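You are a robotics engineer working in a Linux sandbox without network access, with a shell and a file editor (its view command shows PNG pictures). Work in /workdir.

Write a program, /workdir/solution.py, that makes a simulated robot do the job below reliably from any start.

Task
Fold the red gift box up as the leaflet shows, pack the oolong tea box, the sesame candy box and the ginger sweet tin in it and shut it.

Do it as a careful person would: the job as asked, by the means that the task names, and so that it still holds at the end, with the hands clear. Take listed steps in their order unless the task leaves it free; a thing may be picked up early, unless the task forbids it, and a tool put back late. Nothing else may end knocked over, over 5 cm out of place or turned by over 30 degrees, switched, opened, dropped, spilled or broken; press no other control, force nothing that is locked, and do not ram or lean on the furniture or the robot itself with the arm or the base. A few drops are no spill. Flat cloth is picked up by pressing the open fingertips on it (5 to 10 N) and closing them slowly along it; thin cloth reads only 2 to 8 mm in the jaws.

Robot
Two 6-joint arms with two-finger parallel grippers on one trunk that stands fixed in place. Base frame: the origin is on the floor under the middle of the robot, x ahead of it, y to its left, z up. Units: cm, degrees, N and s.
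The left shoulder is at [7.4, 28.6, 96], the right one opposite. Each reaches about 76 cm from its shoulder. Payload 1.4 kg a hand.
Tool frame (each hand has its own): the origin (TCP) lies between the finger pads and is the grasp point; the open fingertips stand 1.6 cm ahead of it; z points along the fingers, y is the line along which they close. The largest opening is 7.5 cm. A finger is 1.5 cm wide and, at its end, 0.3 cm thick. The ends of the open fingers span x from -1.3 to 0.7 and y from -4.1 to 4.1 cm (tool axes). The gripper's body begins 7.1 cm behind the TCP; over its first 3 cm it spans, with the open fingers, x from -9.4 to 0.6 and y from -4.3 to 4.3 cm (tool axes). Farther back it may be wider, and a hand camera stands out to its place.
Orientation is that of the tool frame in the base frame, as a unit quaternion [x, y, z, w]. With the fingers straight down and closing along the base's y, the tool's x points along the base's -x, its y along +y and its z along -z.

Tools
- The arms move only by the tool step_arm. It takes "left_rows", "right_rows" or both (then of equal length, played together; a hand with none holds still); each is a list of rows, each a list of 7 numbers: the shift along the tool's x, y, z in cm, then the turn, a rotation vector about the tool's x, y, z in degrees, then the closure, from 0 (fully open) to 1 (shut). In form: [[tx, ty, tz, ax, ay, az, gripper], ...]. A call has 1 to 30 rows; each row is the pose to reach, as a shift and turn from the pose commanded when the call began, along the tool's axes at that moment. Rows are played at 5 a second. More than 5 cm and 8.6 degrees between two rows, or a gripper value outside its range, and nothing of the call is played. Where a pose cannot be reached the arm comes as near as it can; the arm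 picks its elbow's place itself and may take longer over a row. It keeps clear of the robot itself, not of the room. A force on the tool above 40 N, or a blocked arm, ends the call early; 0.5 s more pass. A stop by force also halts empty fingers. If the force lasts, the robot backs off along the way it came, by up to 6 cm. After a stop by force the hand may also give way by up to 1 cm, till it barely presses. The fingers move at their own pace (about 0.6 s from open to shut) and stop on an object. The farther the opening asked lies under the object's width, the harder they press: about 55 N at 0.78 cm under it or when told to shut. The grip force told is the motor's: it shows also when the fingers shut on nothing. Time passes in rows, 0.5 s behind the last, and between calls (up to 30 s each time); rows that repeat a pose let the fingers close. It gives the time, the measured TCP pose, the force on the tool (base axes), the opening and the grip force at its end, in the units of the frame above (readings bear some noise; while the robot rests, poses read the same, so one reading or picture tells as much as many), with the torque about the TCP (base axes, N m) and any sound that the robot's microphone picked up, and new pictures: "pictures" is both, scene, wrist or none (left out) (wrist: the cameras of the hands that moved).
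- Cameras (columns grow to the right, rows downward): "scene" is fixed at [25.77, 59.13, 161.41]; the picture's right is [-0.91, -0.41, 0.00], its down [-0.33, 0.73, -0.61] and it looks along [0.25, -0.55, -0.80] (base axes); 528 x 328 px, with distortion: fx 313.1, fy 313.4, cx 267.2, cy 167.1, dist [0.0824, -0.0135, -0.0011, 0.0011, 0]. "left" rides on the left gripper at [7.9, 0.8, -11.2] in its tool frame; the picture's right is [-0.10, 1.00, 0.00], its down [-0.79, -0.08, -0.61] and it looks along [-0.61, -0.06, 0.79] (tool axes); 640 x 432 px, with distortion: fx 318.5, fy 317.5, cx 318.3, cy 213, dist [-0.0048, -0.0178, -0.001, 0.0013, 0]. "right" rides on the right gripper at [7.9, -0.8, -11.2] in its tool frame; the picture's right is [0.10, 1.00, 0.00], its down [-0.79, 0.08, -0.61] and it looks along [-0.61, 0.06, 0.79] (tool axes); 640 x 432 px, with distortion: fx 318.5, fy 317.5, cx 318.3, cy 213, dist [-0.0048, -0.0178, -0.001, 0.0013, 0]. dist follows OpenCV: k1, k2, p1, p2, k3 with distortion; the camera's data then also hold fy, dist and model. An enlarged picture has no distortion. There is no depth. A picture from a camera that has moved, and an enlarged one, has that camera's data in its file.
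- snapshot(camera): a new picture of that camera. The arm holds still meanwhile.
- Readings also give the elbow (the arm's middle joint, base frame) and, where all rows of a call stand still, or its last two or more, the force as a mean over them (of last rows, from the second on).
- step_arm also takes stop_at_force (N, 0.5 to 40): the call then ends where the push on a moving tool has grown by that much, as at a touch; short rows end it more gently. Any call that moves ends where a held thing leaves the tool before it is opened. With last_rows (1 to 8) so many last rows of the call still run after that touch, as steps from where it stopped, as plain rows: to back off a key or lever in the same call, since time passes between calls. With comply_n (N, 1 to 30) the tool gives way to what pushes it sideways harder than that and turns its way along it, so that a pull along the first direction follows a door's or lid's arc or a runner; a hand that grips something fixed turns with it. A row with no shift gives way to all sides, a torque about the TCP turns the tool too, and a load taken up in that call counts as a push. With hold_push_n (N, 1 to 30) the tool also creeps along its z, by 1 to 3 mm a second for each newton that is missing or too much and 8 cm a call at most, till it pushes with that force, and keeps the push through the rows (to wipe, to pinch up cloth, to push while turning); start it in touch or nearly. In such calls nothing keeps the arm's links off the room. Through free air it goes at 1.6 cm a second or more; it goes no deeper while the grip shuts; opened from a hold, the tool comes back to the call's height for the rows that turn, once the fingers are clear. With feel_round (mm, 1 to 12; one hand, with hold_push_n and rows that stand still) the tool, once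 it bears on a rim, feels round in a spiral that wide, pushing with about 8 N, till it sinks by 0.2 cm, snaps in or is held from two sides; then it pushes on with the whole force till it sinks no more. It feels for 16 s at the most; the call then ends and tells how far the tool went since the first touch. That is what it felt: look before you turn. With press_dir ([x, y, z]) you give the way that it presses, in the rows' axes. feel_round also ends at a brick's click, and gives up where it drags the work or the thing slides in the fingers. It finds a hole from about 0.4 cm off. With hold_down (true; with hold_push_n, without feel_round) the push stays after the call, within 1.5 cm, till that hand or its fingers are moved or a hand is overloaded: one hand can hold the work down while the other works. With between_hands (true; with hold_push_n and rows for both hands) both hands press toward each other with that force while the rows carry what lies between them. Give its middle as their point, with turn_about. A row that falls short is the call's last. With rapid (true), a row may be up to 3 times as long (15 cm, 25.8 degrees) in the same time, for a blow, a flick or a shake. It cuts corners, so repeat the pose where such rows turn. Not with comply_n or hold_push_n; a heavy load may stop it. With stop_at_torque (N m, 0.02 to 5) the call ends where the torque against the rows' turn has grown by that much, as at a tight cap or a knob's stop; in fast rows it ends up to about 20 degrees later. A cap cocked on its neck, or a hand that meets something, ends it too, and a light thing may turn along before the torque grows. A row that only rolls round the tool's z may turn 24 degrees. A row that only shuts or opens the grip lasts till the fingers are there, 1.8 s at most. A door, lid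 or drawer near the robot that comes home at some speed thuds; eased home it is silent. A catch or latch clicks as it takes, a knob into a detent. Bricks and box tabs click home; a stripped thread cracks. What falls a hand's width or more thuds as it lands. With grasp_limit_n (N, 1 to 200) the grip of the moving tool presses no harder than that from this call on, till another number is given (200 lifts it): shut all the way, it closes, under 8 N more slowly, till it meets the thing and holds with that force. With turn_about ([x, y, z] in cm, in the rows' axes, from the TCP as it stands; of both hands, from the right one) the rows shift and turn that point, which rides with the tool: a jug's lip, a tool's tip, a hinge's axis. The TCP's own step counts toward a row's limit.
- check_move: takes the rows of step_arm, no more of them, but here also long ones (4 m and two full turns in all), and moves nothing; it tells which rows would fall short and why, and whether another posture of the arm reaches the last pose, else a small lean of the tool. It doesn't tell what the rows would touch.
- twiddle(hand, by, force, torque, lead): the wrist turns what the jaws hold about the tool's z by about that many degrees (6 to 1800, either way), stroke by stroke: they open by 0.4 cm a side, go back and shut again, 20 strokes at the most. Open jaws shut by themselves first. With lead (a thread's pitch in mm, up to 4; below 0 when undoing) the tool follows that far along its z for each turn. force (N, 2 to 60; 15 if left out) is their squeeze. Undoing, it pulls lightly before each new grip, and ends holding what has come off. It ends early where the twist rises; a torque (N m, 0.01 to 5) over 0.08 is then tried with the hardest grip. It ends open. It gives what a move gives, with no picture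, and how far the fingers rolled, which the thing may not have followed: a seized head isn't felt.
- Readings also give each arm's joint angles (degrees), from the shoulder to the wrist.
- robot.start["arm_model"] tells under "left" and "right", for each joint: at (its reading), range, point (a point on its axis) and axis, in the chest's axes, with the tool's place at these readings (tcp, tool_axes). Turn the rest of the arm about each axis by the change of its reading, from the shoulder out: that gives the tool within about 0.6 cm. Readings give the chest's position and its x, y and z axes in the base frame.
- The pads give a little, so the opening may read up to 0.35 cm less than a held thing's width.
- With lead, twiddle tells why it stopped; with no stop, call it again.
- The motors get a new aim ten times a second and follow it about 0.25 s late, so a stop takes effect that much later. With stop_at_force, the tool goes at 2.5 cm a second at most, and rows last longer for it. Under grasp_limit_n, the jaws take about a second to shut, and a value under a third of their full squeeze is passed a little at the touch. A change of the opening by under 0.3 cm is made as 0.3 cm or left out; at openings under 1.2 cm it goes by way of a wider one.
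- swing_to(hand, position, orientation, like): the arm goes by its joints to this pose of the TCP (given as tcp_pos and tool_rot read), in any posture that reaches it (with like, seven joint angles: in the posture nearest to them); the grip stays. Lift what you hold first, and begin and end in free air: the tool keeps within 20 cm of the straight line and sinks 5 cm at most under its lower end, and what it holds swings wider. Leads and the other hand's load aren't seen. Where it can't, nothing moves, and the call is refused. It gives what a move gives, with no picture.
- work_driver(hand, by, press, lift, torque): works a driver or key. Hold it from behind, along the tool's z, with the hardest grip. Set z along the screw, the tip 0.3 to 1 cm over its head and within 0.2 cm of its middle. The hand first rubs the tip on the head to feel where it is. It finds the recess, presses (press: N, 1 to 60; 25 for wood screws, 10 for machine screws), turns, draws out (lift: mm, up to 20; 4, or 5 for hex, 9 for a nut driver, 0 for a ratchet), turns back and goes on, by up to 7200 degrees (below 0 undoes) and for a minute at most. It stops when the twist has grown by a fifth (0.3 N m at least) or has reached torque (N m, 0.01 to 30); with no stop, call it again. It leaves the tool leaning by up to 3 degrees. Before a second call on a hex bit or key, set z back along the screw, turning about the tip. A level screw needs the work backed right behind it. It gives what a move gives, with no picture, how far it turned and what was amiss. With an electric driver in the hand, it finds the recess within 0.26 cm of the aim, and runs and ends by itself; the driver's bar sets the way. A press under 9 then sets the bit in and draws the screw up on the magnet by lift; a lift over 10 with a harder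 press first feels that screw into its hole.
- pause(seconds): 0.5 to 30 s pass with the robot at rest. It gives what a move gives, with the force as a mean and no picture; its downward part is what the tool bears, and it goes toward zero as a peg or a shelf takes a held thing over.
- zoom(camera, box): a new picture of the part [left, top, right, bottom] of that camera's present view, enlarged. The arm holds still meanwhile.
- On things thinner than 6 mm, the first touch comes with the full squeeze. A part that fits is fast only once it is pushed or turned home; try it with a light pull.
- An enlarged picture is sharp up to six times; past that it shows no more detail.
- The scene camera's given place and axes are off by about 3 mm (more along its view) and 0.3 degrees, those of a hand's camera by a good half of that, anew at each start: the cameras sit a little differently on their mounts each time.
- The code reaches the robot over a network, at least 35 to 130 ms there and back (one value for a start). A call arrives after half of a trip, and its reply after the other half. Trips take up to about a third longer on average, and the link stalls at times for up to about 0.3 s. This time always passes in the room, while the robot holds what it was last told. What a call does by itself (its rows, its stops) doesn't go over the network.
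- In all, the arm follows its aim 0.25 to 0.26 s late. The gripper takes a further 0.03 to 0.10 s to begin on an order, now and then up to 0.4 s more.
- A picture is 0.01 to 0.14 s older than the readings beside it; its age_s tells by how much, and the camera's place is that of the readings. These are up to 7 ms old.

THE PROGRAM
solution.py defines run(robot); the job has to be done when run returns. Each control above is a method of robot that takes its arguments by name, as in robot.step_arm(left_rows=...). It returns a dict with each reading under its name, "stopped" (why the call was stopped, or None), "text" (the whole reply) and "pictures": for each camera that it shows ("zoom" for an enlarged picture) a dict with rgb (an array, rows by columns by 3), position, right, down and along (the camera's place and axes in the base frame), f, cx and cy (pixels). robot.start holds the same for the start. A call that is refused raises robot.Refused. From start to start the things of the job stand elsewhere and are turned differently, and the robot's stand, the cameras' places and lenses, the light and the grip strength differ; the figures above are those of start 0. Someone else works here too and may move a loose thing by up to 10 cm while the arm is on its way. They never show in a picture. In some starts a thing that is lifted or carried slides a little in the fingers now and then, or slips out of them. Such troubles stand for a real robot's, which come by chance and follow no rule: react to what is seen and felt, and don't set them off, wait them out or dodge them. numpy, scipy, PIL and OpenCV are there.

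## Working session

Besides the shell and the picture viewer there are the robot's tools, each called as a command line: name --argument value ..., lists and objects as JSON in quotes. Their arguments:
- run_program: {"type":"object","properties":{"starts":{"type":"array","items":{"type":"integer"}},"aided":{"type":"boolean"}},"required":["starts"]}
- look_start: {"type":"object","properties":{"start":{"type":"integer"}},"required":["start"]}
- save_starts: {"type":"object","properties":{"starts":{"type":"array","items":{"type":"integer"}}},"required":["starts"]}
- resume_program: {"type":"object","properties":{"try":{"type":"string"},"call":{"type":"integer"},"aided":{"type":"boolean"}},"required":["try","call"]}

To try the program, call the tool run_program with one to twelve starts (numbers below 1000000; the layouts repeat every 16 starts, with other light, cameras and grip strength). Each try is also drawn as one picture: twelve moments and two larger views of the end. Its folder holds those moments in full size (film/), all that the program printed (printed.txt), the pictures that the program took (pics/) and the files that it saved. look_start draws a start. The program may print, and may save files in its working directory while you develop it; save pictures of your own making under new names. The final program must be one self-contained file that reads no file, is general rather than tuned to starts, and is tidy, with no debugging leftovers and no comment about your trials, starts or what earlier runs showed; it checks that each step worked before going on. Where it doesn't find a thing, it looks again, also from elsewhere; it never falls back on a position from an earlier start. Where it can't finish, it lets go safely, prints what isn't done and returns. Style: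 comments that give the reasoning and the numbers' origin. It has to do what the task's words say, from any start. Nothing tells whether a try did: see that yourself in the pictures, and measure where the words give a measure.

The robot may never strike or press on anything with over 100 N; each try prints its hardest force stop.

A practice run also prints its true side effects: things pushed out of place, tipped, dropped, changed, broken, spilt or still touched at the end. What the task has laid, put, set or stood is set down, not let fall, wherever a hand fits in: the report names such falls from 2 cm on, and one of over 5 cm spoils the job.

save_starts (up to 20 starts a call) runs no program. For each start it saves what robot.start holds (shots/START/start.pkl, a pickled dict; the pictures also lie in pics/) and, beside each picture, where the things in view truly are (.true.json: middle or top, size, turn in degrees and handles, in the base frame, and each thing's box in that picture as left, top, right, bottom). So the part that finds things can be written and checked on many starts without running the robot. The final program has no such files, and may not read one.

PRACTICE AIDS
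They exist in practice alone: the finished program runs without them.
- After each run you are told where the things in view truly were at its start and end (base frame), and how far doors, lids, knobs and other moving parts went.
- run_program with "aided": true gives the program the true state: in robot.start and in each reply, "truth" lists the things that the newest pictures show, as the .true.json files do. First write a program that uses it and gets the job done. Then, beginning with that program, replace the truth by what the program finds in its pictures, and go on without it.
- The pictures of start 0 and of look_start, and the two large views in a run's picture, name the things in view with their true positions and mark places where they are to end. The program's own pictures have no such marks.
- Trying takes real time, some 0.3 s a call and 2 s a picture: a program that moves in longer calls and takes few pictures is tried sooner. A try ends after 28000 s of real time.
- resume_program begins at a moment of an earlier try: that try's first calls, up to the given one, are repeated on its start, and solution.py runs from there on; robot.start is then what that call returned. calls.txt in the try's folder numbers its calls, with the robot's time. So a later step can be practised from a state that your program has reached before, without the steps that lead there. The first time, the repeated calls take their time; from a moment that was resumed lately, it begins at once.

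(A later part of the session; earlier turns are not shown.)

```bash
cd /workdir; ls; wc -l s?_*.py dev.py dry.py; cat mk.sh
```

```text
__pycache__
all_scene.png
arm0.py
body.pkl
c1.py
c2.py
c3.py
core.py
dev.py
dry.py
dry.txt
dump.py
f1.py
f2.py
f3.py
f4.py
f5.py
fake.py
last.sh
leaf_all.png
lg.sh
lib.py
mk.sh
mos.py
old
p15.py
p16.py
pic.py
pics
pl.py
probe1.pkl
probe2.pkl
rect.png
runs
s1_geo.py
s2_box.py
s3_see.py
s4_bot.py
s5_fold.py
s6_pack.py
s7_run.py
shots
solution.py
start0
t5.py
t6.py
top.py
top2.py
v.png
vis.py
   240 s1_geo.py
   119 s2_box.py
   234 s3_see.py
   329 s4_bot.py
   871 s5_fold.py
   216 s6_pack.py
    54 s7_run.py
   101 dev.py
    60 dry.py
  2224 total
#!/bin/bash
# ./mk.sh [dev-settings]   final form, or with the practice appendix
cd /workdir
cat s1_geo.py s2_box.py s3_see.py s4_bot.py s5_fold.py s6_pack.py s7_run.py > lib.py
if [ $# -gt 0 ]; then (cat lib.py; echo; echo "$*"; cat dev.py) > solution.py; else cp lib.py solution.py; fi
python3 -m py_compile solution.py
```

```bash
cd /workdir; cat s1_geo.py s2_box.py
```

```text
"""Fold a flat roll-end gift box, pack three things in it and shut it.

Box frame: the origin is the middle of the box's floor on the table, X runs along the box's length
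(to the right, seen from the front wall), Y toward the lid and Z up. A hinge reads 0 when flat and
90 when folded as in the finished box. Lengths are in cm, angles in degrees and forces in N.

Creased card springs back: a crease held at an angle a for half a minute keeps about two thirds of
(a - 15), so every panel that has to stand by itself is folded to about 150.
"""
import re

import cv2
import numpy as np
from scipy.optimize import least_squares
from scipy.spatial.transform import Rotation

TABLE = 74.0                            # height of the table top
END = {'left': -1, 'right': 1}          # sign of X at the end of the box that a hand works on
OTHER = {'left': 'right', 'right': 'left'}
BASE = {'left': np.array([6., 30]), 'right': np.array([6., -30])}   # each arm's first axis
TIP = np.array([0, 0, 1.6])             # end of the fingers in the tool frame
DOWN = np.diag([-1., 1, -1])            # fingers straight down, closing along y
JAWS = 7.5                              # largest opening
STIFFNESS = np.array([80, 80, 80, 10, 10, 10.])   # N m/rad: three large and three small motors


class Stuck(Exception):
    """A step that could not be brought off."""


class Bumped(Exception):
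    """A move that was ended by force."""


class Dropped(Exception):
    """A carried thing has left the fingers."""


# ------------------------------------------------------------------------------------- geometry

def vec(*numbers):
    return np.array(numbers, float)


def sin(a):
    return np.sin(np.radians(a))


def cos(a):
    return np.cos(np.radians(a))


def ramp(x, *points):
    """Piecewise linear function through the points (x, y), level beyond the ends."""
    return np.interp(x, *zip(*points))


def wrap(a, period=360):
    return (a + period / 2) % period - period / 2


def rot(axis, angle):
    x, y, z = np.asarray(axis, float) / np.linalg.norm(axis)
    K = np.array([[0, -z, y], [z, 0, -x], [-y, x, 0]])
    return np.eye(3) + sin(angle) * K + (1 - cos(angle)) * K @ K


def rot_x(a):
    return rot((1, 0, 0), a)


def rot_y(a):
    return rot((0, 1, 0), a)


def rot_z(a):
    return rot((0, 0, 1), a)


def to_vector(R):
    return np.degrees(Rotation.from_matrix(R).as_rotvec())


def from_vector(v):
    return rot(v, np.linalg.norm(v)) if np.any(v) else np.eye(3)


def aimed(heading, tilt, camera):
    """Fingers tilted from straight down toward `heading`, the hand's camera toward `camera`."""
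    return rot((sin(heading), -cos(heading), 0), tilt) @ rot_z(camera - 180) @ DOWN


def finger(R, toward, closure=0):
    """Tool-frame tip of the finger whose pad faces the direction `toward`."""
    return vec(0, -np.sign(R[:, 1] @ toward) * (JAWS / 2 * (1 - closure) + .05), TIP[2])


def closure_for(width):
    return float(np.clip(1 - width / JAWS, 0, 1))


def descend(cost, start, axes, sizes):
    """Pattern search: step along the axes while that lowers the cost, in ever smaller steps."""
    best = np.array(start, float)
    least = cost(best)
    for size in sizes:
        while True:
            trials = [best + k * size * np.array(axis) for axis in axes for k in (1, -1)]
            costs = [cost(trial) for trial in trials]
            if min(costs) >= least:
                break
            least, best = min(costs), trials[np.argmin(costs)]
    return best


def rectangle(length, width):
    return np.array([(-1, -1), (1, -1), (1, 1), (-1, 1)]) * (length / 2, width / 2)


class Goal:
    """Where the TCP truly is to be, the closure, and the force to be applied at tool point `on`.

    A raw goal is sent as it is, without any correction for the arm's errors.
    """

    def __init__(self, p, R, closure=None, force=None, on=TIP, raw=False):
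        self.p, self.R, self.closure = np.array(p, float), R, closure
        self.force, self.on, self.raw = force, on, raw

    def shifted(self, by):
        return Goal(self.p + by, self.R, self.closure, self.force, self.on)


# ------------------------------------------------------------------------------------- the arms

class Arm:
    """Kinematics from robot.start['arm_model'], and the arm's shape as a set of spheres."""
    JOINTS = [0, 1, 3, 4, 5, 6]         # the third reading belongs to no joint
    WRIST = vec(-4.4, 0, -16.6)         # where the last two axes cross, in the tool frame

    def __init__(self, model, chest, hand):
        self.hand = hand
        self.zero = np.array(model['at'])[self.JOINTS]
        self.low, self.high = np.array(model['range'])[self.JOINTS].T
        self.points = np.array(model['point'])[self.JOINTS] + chest
        self.axes = np.array(model['axis'])[self.JOINTS]
        self.tcp = np.array(model['tcp']) + chest
        self.tool = Rotation.from_matrix(np.array(model['tool_axes']).T).as_matrix()

    def chain(self, q):
        """TCP position and orientation, and a point and the direction of each joint's axis."""
        R, t, points, axes = np.eye(3), np.zeros(3), [], []
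        for point, axis, angle in zip(self.points, self.axes, q - self.zero):
            points.append(R @ point + t)
            axes.append(R @ axis)
            turn = rot(axis, angle)
            R, t = R @ turn, t + R @ (point - turn @ point)
        return R @ self.tcp + t, R @ self.tool, np.array(points), np.array(axes)

    def pose(self, q):
        return self.chain(q)[:2]

    def jacobian(self, q):
        """Shift (cm) and turn (degrees) of the tool for one degree of each joint."""
        p, _, points, axes = self.chain(q)
        return np.r_[np.radians(np.cross(axes, p - points).T), axes.T]

    def inverse(self, p, R, q, rounds=40):
        """Joint angles near q for a pose, and the error left (a radian counts as 20 cm)."""
        for _ in range(rounds):
            p1, R1, points, axes = self.chain(q)
            error = np.r_[p - p1, 20 * Rotation.from_matrix(R @ R1.T).as_rotvec()]
            if np.abs(error).max() < .01:
                break
            J = np.r_[np.cross(axes, p1 - points).T, 20 * axes.T]
            step = np.degrees(J.T @ np.linalg.solve(J @ J.T + np.eye(6), error))
            q = np.clip(q + step * min(1, 25 / np.abs(step).max()), self.low, self.high)
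        return q, np.linalg.norm(error)

    def solve(self, p, R):
        """As inverse, in the elbow-up posture that faces the wrist."""
        x, y, _ = p + R @ self.WRIST - self.points[0]
        heading = np.degrees(np.arctan2(y, x)) * self.axes[0][2]
        tried = []
        for roll in (0, 80, -80):
            tried.append(self.inverse(p, R, vec(heading, 30, 80, 50, 90, roll), 25))
            if tried[-1][1] < .03:
                break
        return min(tried, key=lambda t: t[1])

    def slack(self, q):
        """Degrees left to the nearest joint limit; an elbow under 14 is too straight to push."""
        return min(np.minimum(q - self.low, self.high - q).min(), q[2] - 14)

    def spheres(self, q, closure, load=()):
        """Rows of x, y, z, radius, ending with the upper arm's six. Sizes are from the pictures."""
        p, R, points, axes = self.chain(q)
        half = JAWS / 2 * (1 - closure)
        a_finger = [(.1, .2, 1.2, .45), (-.2, .4, 0, .8), (0, .7, -1.8, 1), (-2, .5, -1.8, 1),
                    (0, 1.1, -4, 1.2), (-2.5, 1, -4, 1.2), (-5.3, 1, -4.2, 1.2),
                    (-8.2, 1, -4.9, 1.1), (-8.2, 1, -7, 1.1), (0, 1, -6, 1.1)]
        hand = [(x, k * (half + y), z, r) for k in (1, -1) for x, y, z, r in a_finger]
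        hand += [(x, y, -6.8, 1.5) for x in (-8, -4.2, -.3) for y in (-2.8, 0, 2.8)]    # palm
        hand += [(-4.4, 0, z, 3) for z in (-10, -13, -16, -18.5)]                       # motors
        hand += [(x, -END[self.hand] * x / 10, -12.4, r)                                # camera
                 for x, r in ((8, 1.8), (5, .7), (3, .7), (1, .7))]
        hand = np.array(hand + list(load))
        wrist = p + R @ self.WRIST
        out = axes[4] * np.sign((points[4] - wrist) @ axes[4])
        up = np.cross(axes[3], points[3] - points[2])
        up *= np.sign(up[2]) / np.linalg.norm(up)
        links = [[*wrist + out * k, 3.1] for k in (5.5, 7.8)]
        links += [[*points[3] + axes[3] * k, 3.2] for k in (-1.5, 1.5)]
        links += [[*points[2] + (points[3] - points[2]) * t + 4 * (1 - t) * up, 3.3]
                  for t in np.linspace(0, .85, 7)]
        links += [[*points[1] + (points[2] - points[1]) * t, 3.5] for t in np.linspace(.3, 1, 6)]
        return np.r_[np.c_[hand[:, :3] @ R.T + p, hand[:, 3]], links]


def sphere_gap(S, T):
    apart = np.linalg.norm(S[:, None, :3] - T[None, :, :3], axis=2)
    return (apart - S[:, None, 3] - T[None, :, 3]).min()


def trunk_gap(S):
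    """Room to the two shelves of the trunk that the arms refuse to come near."""
    x, y, z, r = S[:-6].T
    gaps = []
    for front, bottom, top, half in ((20.1, 86.8, 88.7, 45.5), (24.6, 82.8, 85.3, 48.4)):
        apart = [np.maximum(x - front, 0), np.maximum(top - z, z - bottom), np.maximum(abs(y) - half, 0)]
        gaps.append((np.linalg.norm(apart, axis=0) - r).min())
    return min(gaps)


def tray_gap(tray, S):
    """Room to the tray (16 x 24 cm) with the things on it, which reach 2.6 cm above the table."""
    beside = np.maximum(np.abs((S[:, :2] - tray[:2]) @ rot_z(tray[2])[:2, :2]) - (8, 12), 0)
    above = np.maximum(S[:, 2] - TABLE - 2.8, 0)
    return (np.hypot(np.linalg.norm(beside, axis=1), above) - S[:, 3]).min()


# -------------------------------------------------------------------------------------- the box

HALF_CARD = .15         # the card is 3 mm thick
DEPTH = 6.4             # from the floor's middle to the front and back creases
TUCK_CREASE = 25.72     # Y of the tuck flap's crease in the flat blank


def make_panels():
    """name: (parent, point on the hinge, hinge axis, outline, cut edges or None for all but the
    hinge), in the flat blank, as measured in the pictures."""
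    def mirrored(half):
        return half + [(-x, y) for x, y in half[::-1]]

    notch = [(-1, -13.2), (-.85, -12.65), (-.5, -12.3), (0, -12.17), (.5, -12.3), (.85, -12.65), (1, -13.2)]
    tuck = [(8.85, TUCK_CREASE), (8.85, 29.6), (8.67, 30.52), (8.15, 31.3), (7.37, 31.82), (6.45, 32.)]
    ear = [(10, 6.75), (15.7, 6.75), (16.05, 7.1), (16.05, 11.42), (13.6, 12.78), (10, 13.03)]
    wing = [(9.18, 13.4), (10.7, 13.8), (12.2, 14.8), (13.8, 16.7), (15.15, 18.8), (15.15, 23), (9.18, 25.15)]
    panels = {
        'floor': (None, None, None, mirrored([(10.33, -DEPTH), (10.33, DEPTH)]), []),
        'front wall': ('floor', (0, -DEPTH), (-1, 0, 0), mirrored([(10.1, -13.2), (10.1, -DEPTH)]),
                       [[(-10.1, -13.2), *notch, (10.1, -13.2)]]),
        'back wall': ('floor', (0, DEPTH), (1, 0, 0), mirrored([(10.1, DEPTH), (10.1, 13.25)]), []),
        'lid': ('back wall', (0, 13.25), (1, 0, 0), mirrored([(9.3, 13.25), (9.3, TUCK_CREASE)]), []),
        'tuck flap': ('lid', (0, TUCK_CREASE), (1, 0, 0), mirrored(tuck), None)}
    for hand, s in END.items():
        def placed(points):
            return [(s * x, y) for x, y in points][::s]

        outer = [(10.33, -6.55), (17.13, -6.55), (17.13, 6.55), (10.33, 6.55)]
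        top = [(17.13, -6.15), (17.8, -6.15), (17.8, 6.15), (17.13, 6.15)]
        inner = [(17.8, -6.15), (24.55, -5.85), (24.55, 5.85), (17.8, 6.15)]
        between_tabs = [inner[:2] + [(24.55, -4.7)], [(24.55, -2), (24.55, 2)], [(24.55, 4.7)] + inner[2:]]
        for name, parent, outline, cuts in (
                ('back ear', 'back wall', ear, None),
                ('front ear', 'front wall', [(x, -y) for x, y in ear[::-1]], None),
                ('outer wall', 'floor', outer, [outer[:2], outer[2:]]),
                ('wall top', hand + ' outer wall', top, []),
                ('inner wall', hand + ' wall top', inner, between_tabs),
                ('lid wing', 'lid', wing, None)):
            panels[f'{hand} {name}'] = (parent, (s * outline[0][0], 0), (0, -s, 0), placed(outline),
                                        cuts and [placed(cut) for cut in cuts])
    return panels


PANELS = make_panels()
NAMES = list(PANELS)
HINGES = NAMES[1:]
OUTLINE = {name: np.array(panel[3]) for name, panel in PANELS.items()}
SLOTS = [[(x - .25, y - 1.32), (x - .25, y + 1.32), (x + .25, y + 1.32), (x + .25, y - 1.32)]
         for x in (-9.67, 9.67) for y in (-3.33, 3.33)]


def side_hinges(hand):
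    return [hand + name for name in (' outer wall', ' wall top', ' inner wall')]


def fold(angles):
    """For each panel the turn and shift that take it from the flat blank to its folded place."""
    frames = {'floor': (np.eye(3), vec(0, 0, HALF_CARD))}
    for name in HINGES:
        parent, point, axis = PANELS[name][:3]
        (R, t), turn, p = frames[parent], rot(axis, angles.get(name, 0)), vec(*point, 0)
        frames[name] = R @ turn, t + R @ (p - turn @ p)
    return frames


class Box:
    """The box's place (x, y, heading) on the table and its hinge angles."""

    def __init__(self, place, angles=()):
        self.place = np.array(place, float)
        self.angles = {**dict.fromkeys(HINGES, 0.), **dict(angles)}

    def copy(self):
        return Box(self.place, self.angles)

    @property
    def R(self):
        return rot_z(self.place[2])

    @property
    def origin(self):
        return vec(*self.place[:2], TABLE)

    def frames(self):
        """As fold, into the base frame."""
        R, origin = self.R, self.origin
        return {name: (R @ A, origin + R @ t) for name, (A, t) in fold(self.angles).items()}

    def corners(self):
        return np.vstack([OUTLINE[name] @ R[:, :2].T + t for name, (R, t) in self.frames().items()])

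    def point(self, panel, flat, angles=()):
        """Box-frame place of a point of the flat blank, with some hinges set otherwise."""
        R, t = fold({**self.angles, **dict(angles)})[panel]
        return R @ np.array(flat, float) + t

    def normal(self, panel, angles=()):
        """Box-frame direction in which a panel moves as it is folded further."""
        return fold({**self.angles, **dict(angles)})[panel][0][:, 2]


def panel_gap(frames, S):
    """Room between spheres and the panels that stand off the table."""
    least = 9.
    for name, (R, t) in frames.items():
        if abs(R[2, 2]) > .995 and t[2] < TABLE + .5:
            continue
        corners = OUTLINE[name]
        local = (S[:, :3] - t) @ R
        edges = np.roll(corners, -1, 0) - corners
        D = local[:, None, :2] - corners
        along = np.clip((D * edges).sum(2) / (edges * edges).sum(1), 0, 1)
        beside = np.linalg.norm(D - along[..., None] * edges, axis=2).min(1)
        beside[(edges[:, 0] * D[..., 1] >= edges[:, 1] * D[..., 0]).all(1)] = 0
        least = min(least, (np.hypot(beside, local[:, 2]) - HALF_CARD - S[:, 3]).min())
    return least
```

```bash
cd /workdir; cat s4_bot.py
```

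```text
# ------------------------------------------------------------------------------------ the robot

class Bot:
    """The robot, and what is known about the things in front of it."""

    def __init__(self, robot):
        self.robot, self.now = robot, robot.start
        chest = np.array(self.now['chest position'])
        self.arm = {h: Arm(self.now['arm_model'][h], chest, h) for h in END}
        self.command = {h: self.reading(h) for h in END}
        self.closure = {h: closure_for(self.width(h)) for h in END}
        self.offset = {h: np.zeros(6) for h in END}     # true less read joint angles, from pictures
        self.trim = {h: np.zeros(6) for h in END}       # added to the command to cancel a lag
        self.goal = {}                                  # each hand's latest goal
        self.load = {h: [] for h in END}                # tool-frame spheres of what a hand carries
        self.scene = self.now['pictures']['scene']
        self.gains = {}                                 # each camera's white balance
        self.box = self.tray = self.edge = self.grip = None

    # ---- readings

    def joints(self, hand):
        return np.array(self.now[hand + '_joint angles'])[Arm.JOINTS]

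    def width(self, hand):
        return self.now[hand + '_width']

    def reading(self, hand):
        return np.array(self.now[hand + '_tcp_pos']), Rotation.from_quat(self.now[hand + '_tool_rot']).as_matrix()

    def error(self, hand):
        """Shift and turn that take the tool from where it is read to where it is."""
        return self.arm[hand].jacobian(self.joints(hand)) @ self.offset[hand]

    def pose(self, hand):
        (p, R), error = self.reading(hand), self.error(hand)
        return p + error[:3], from_vector(error[3:]) @ R

    def tip(self, hand, point=TIP):
        """Where a point of the tool is in the box frame."""
        p, R = self.pose(hand)
        return self.box.R.T @ (p + R @ point - self.box.origin)

    def angle(self, *hinges):
        return sum(self.box.angles[name] for name in hinges)

    # ---- moves

    def at(self, place, R, closure=None, point=TIP, force=None):
        """The goal that puts a point of the tool at `place`; all is given in the box frame."""
        B = self.box.R
        return Goal(self.box.origin + B @ (np.array(place, float) - R @ point), B @ R, closure,
                    None if force is None else B @ np.array(force, float))

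    def aim(self, hand, goal):
        """The pose to command. The joints are springs, so a force is a matter of aiming beyond."""
        if goal.raw:
            return goal.p, goal.R
        arm = self.arm[hand]
        q, miss = arm.inverse(goal.p, goal.R, self.joints(hand), 12)
        if miss > .1:
            q = arm.solve(goal.p, goal.R)[0]
        p1, R1, points, axes = arm.chain(q)
        q = q - self.offset[hand] + self.trim[hand]
        if goal.force is not None:
            q = q + np.degrees(np.cross(axes, p1 + R1 @ goal.on - points) @ goal.force / 100 / STIFFNESS)
        p2, R2 = arm.pose(q)
        return goal.p + p2 - p1, R2 @ R1.T @ goal.R

    def rows(self, hand, goals, speed, turn):
        """Poses through the goals, at most `speed` cm and `turn` degrees apart, all within reach."""
        arm, q, closure = self.arm[hand], self.joints(hand), self.closure[hand]
        rows, last = [], self.command[hand]
        for goal in goals:
            self.goal[hand] = goal
            closure = closure if goal.closure is None else goal.closure
            target = self.aim(hand, goal)
            for p, R in between(last, target, steps(last, target, speed, turn)):
                q, miss = arm.inverse(p, R, q)
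                if miss > .1:
                    p, R = arm.pose(np.clip(q, arm.low + 1, arm.high - 1))
                rows.append((p, R, closure))
            last = target
        return rows

    def play(self, rows, **options):
        """Send up to 30 of the rows; gives how many of them were played."""
        call, source, last = {h: [] for h in rows}, [], dict(self.command)
        for i, row in enumerate(zip(*rows.values())):
            count = max(steps(last[h], r, 4.9, 8.5) for h, r in zip(rows, row))
            if i and len(source) + count > 30:
                break
            source += [i] * count
            for h, (p, R, closure) in zip(rows, row):
                p0, R0 = self.command[h]
                call[h] += [[*map(float, R0.T @ (p1 - p0)), *map(float, to_vector(R0.T @ R1)), float(closure)]
                            for p1, R1 in between(last[h], (p, R), count)]
                last[h] = p, R
        self.now = self.robot.step_arm(**{h + '_rows': call[h] for h in rows}, **options)
        done = source[-1] + 1
        if self.now['stopped']:
            # Any stop makes the measured poses the commanded ones, for both hands.
            row = re.search(r'row (\d+)', self.now['stopped'])
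            done = source[min(int(row.group(1)), len(source)) - 1] + 1 if row else done
            last = {h: self.reading(h) for h in END}
        elif 'out of reach' in self.now['text']:
            last.update({h: self.reading(h) for h in rows})
        self.command = last
        self.closure.update({h: rows[h][done - 1][2] for h in rows})
        return done

    def go(self, goals, speed=3., turn=8., **options):
        """Move one or both hands through their lists of goals; gives the replies' text."""
        rows = {h: self.rows(h, goals[h], speed, turn) for h in goals}
        count = max(map(len, rows.values()))
        rows = {h: r + r[-1:] * (count - len(r)) for h, r in rows.items()}
        text = ''
        while count:
            done = self.play(rows, **options)
            rows, count = {h: r[done:] for h, r in rows.items()}, count - done
            text, stop = text + self.now['text'], self.now['stopped']
            if not stop:
                continue
            for h in END.keys() - rows.keys():      # the stop has ended the other hand's push
                if h in self.goal and self.goal[h].force is not None:
                    self.play({h: self.rows(h, [self.goal[h]], 1.5, 8)})
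            if 'left the tool' not in stop:
                raise Bumped(text)
            if any(self.load[h] for h in rows):
                raise Dropped(text)
        return text

    def move(self, hand, *goals, **options):
        return self.go({hand: goals}, **options)

    def track(self, hand, *goals, free=None, **options):
        """Go from goal to goal and trim away what lag is left, but for that along `free`.

        The wrist gives up to 0.65 cm for each newton, so a pushing tip would leave its path.
        """
        weight, limit = vec(1, 1, 1, .35, .35, .35), vec(2.5, 2.5, 2.5, 9, 9, 5)
        for goal in goals:
            self.move(hand, goal, **options)
            p, R = self.pose(hand)
            lag = np.r_[goal.p - p, to_vector(goal.R @ R.T)]
            if free is not None:
                n = goal.force / np.linalg.norm(goal.force) if free is True else self.box.R @ free
                lag[:3] -= n * (n @ (goal.p + goal.R @ TIP - p - R @ TIP))
            J = weight[:, None] * self.arm[hand].jacobian(self.joints(hand))
            step = J.T @ np.linalg.solve(J @ J.T + .002 * np.eye(6), weight * lag)
            self.trim[hand] = np.clip(self.trim[hand] + .7 * step, -limit, limit)

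    def relax(self, hand):
        self.trim[hand] = np.zeros(6)

    def wait(self, seconds):
        self.now = self.robot.pause(seconds=seconds)

    def room(self, hand, q, closure, frames, other):
        """The least gap between an arm at joint angles q and everything else."""
        S = self.arm[hand].spheres(q, closure, self.load[hand])
        gaps = [panel_gap(frames, S), sphere_gap(S, other) - .5, trunk_gap(S) + 1.5,
                (S[:, 2] - S[:, 3]).min() - TABLE - .3, q[2] / 6 - 1.5]
        return min(gaps if self.tray is None else gaps + [tray_gap(self.tray, S)])

    def ends(self, hand, goal):
        """Joint angles of the present command and of the command for the goal."""
        self.relax(hand)
        arm = self.arm[hand]
        start = arm.inverse(*self.command[hand], self.joints(hand))[0]
        return start, np.clip(arm.solve(*self.aim(hand, goal))[0], arm.low + 1, arm.high - 1)

    def route(self, hand, postures, closure):
        """Raw goals along straight lines in joint space."""
        return [Goal(*self.arm[hand].pose(q), closure, raw=True) for q in sweep(postures)]

    def travel(self, hand, goal, wanted=2.5):
        """Go to a goal through free air, on a way that keeps `wanted` cm off everything known."""
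        arm, mate = self.arm[hand], OTHER[hand]
        closure = self.closure[hand] if goal.closure is None else goal.closure
        frames = self.box.frames() if self.box else {}
        commanded = self.arm[mate].inverse(*self.command[mate], self.joints(mate))[0]
        other = np.vstack([self.arm[mate].spheres(q, self.closure[mate]) for q in (self.joints(mate), commanded)])
        start, end = self.ends(hand, goal)

        def room(q):
            return self.room(hand, q + self.offset[hand], closure, frames, other)

        def shortfall(vias, give_up):
            # Close to a tight start or end no more room can be asked than there is.
            postures, worst = sweep([start, *vias, end]), 0
            for q in postures[::5] + postures:
                need = min([wanted] + [gap - .3 + .2 * np.linalg.norm(arm.pose(q)[0] - p) for p, gap in tight])
                worst = max(worst, need - room(q))
                if worst > give_up:
                    break
            return worst

        def raised(q, up, back):
            p, R = arm.pose(q)
            return np.clip(arm.inverse(p + (0, 0, up) - back * R[:, 2], R, q, 8)[0], arm.low + 5, arm.high - 5)

        tight = [(arm.pose(q)[0], room(q)) for q in (start, end)]
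        plain = [[]] + [[raised(q, up, back) for q in (start, end)]
                        for up, back in ((5, 0), (0, 5), (12, 0), (8, 6), (22, 0), (32, 0))]
        dice, least, best = np.random.default_rng(0), 99, []
        for i in range(250):
            if i < len(plain):
                vias = plain[i]
            else:
                vias = [np.clip(q + dice.normal(size=6) * dice.choice([4, 10, 20]), arm.low + 5, arm.high - 5)
                        for q in (best if i % 2 and best else plain[1 + i // 2 % 6])]
            lack = shortfall(vias, least)
            if lack < least:
                least, best = lack, vias
            if least <= 0:
                break
        self.move(hand, *self.route(hand, [start, *best, end], goal.closure))
        self.goal[hand] = goal

    def park(self, *hands):
        """Wait above the table's near corners, the camera looking down at the work."""
        for hand in hands:
            self.travel(hand, Goal((32, 38 if hand == 'left' else -30, 96), DOWN))

    def back_off(self, hand, by=7):
        """Take the push off and draw the hand back along its fingers."""
        self.relax(hand)
        p, R = self.pose(hand)
        self.move(hand, Goal(p - .5 * R[:, 2], R), Goal(p - by * R[:, 2] + (0, 0, 2), R), speed=1.5)

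    # ---- pictures

    def view(self, camera):
        picture = self.robot.snapshot(camera=camera)['pictures'][camera]
        if camera not in self.gains:
            self.gains[camera] = white_balance(picture)
        if camera == 'scene':
            return View(picture, self.gains[camera])
        return View(picture, self.gains[camera], self.reading(camera)[0], self.error(camera), (.5, 1.5))

    def zoom(self, points, margin=4):
        """An enlarged picture from the scene camera that holds the points."""
        height, width = self.scene['rgb'].shape[:2]
        u = project(self.scene, points)
        pad = margin * self.scene['f'] / np.linalg.norm(points.mean(0) - self.scene['position'])
        low, high = np.clip([u.min(0) - pad, u.max(0) + pad], 0, (width, height))
        low = np.minimum(low, (width - 40, height - 25))
        window = [int(x) for x in (*low, *np.maximum(high, low + (40, 25)))]
        return View(self.robot.zoom(camera='scene', box=window)['pictures']['zoom'], self.gains['scene'])

    def learn(self, hand, view):
        """Put a hand camera's fitted error down to offsets of the arm's joints."""
        if view.hits > 30:
            J = self.arm[hand].jacobian(self.joints(hand))
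            damping = np.diag([.003] * 3 + [.03] * 3)
            self.offset[hand] += J.T @ np.linalg.solve(J @ J.T + damping, view.error - view.prior)

    def look(self, hand):
        """Find where the hand is from its picture of the box, which is taken to be as last seen."""
        view = self.view(hand)
        register(self.box, view)
        self.learn(hand, view)

    def see(self, *hands, guess=(), moved=1.):
        """Find the box anew with the scene camera and these hands' cameras.

        `guess` gives, for each hinge that has been turned, about what it should read and by how
        much that may be off; `moved` tells by how many cm the box may have slid.
        """
        guess = dict(guess)
        self.box.angles.update({name: angle for name, (angle, _) in guess.items()})
        views = [self.zoom(self.box.corners())] + [self.view(h) for h in hands]
        follow(self.box, views, {name: doubt for name, (_, doubt) in guess.items()}, moved)
        for hand, view in zip(hands, views[1:]):
            self.learn(hand, view)

    def approach(self, hand, goal):
        """Travel to goal(), a place just off the box, and look; follow if the box has been moved."""
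        for _ in range(3):
            before = self.box.place.copy()
            self.travel(hand, goal())
            self.see(hand)
            if np.abs((self.box.place - before) / (1.5, 1.5, 6)).max() < 1:
                break

    # ---- where to work

    def best_place(self, usual, keys):
        """A place for the box near the usual one, on the table and clear of the tray, at which
        the key poses (hand, goal at the box's present place) are well within reach."""
        B, origin = self.box.R, self.box.origin
        keys = [(self.arm[h], B.T @ (p - origin), B.T @ R, g.closure or 0) for h, g in keys for p, R in [self.aim(h, g)]]

        def cost(place):
            box = Box(place, self.box.angles)
            corners = box.corners()
            gaps = [self.clearance(box), corners[:4, 0].min() - self.edge + 1]
            for arm, p, R, closure in keys:
                q, miss = arm.solve(box.origin + box.R @ p, box.R @ R)
                S = arm.spheres(q, closure)
                gaps += [arm.slack(q) / 5 - 2 * miss, trunk_gap(S) + .5, tray_gap(self.tray, S) + .5]
            return (np.maximum(2 - np.array(gaps), 0) ** 2).sum() + .01 * (((place - usual) / (1, 1, 2)) ** 2).sum()

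        return descend(cost, usual, np.diag([1, 1, 3]), (4, 2, 1))

    def clearance(self, box):
        """Room between the card and the tray, or the leaflet's stand at the table's far side."""
        points = border_points(box.frames())[0][::4]
        return min(tray_gap(self.tray, np.c_[points, np.zeros(len(points))]), self.edge + 55 - points[:, 0].max())


def steps(a, b, speed, turn):
    """Into how many rows the way from pose a to pose b has to be cut."""
    ratio = max(np.linalg.norm(b[0] - a[0]) / speed, np.linalg.norm(to_vector(a[1].T @ b[1])) / turn)
    return max(1, int(np.ceil(ratio)))


def between(a, b, count):
    turn = to_vector(a[1].T @ b[1])
    return [(a[0] + (b[0] - a[0]) * t, a[1] @ from_vector(turn * t)) for t in np.arange(1, count + 1) / count]


def sweep(postures):
    """Joint angles at most 4 degrees apart along the lines from each posture to the next."""
    return [q for a, b in zip(postures, postures[1:])
            for q in np.linspace(a, b, int(np.abs(b - a).max() / 4) + 2)[1:]]
```

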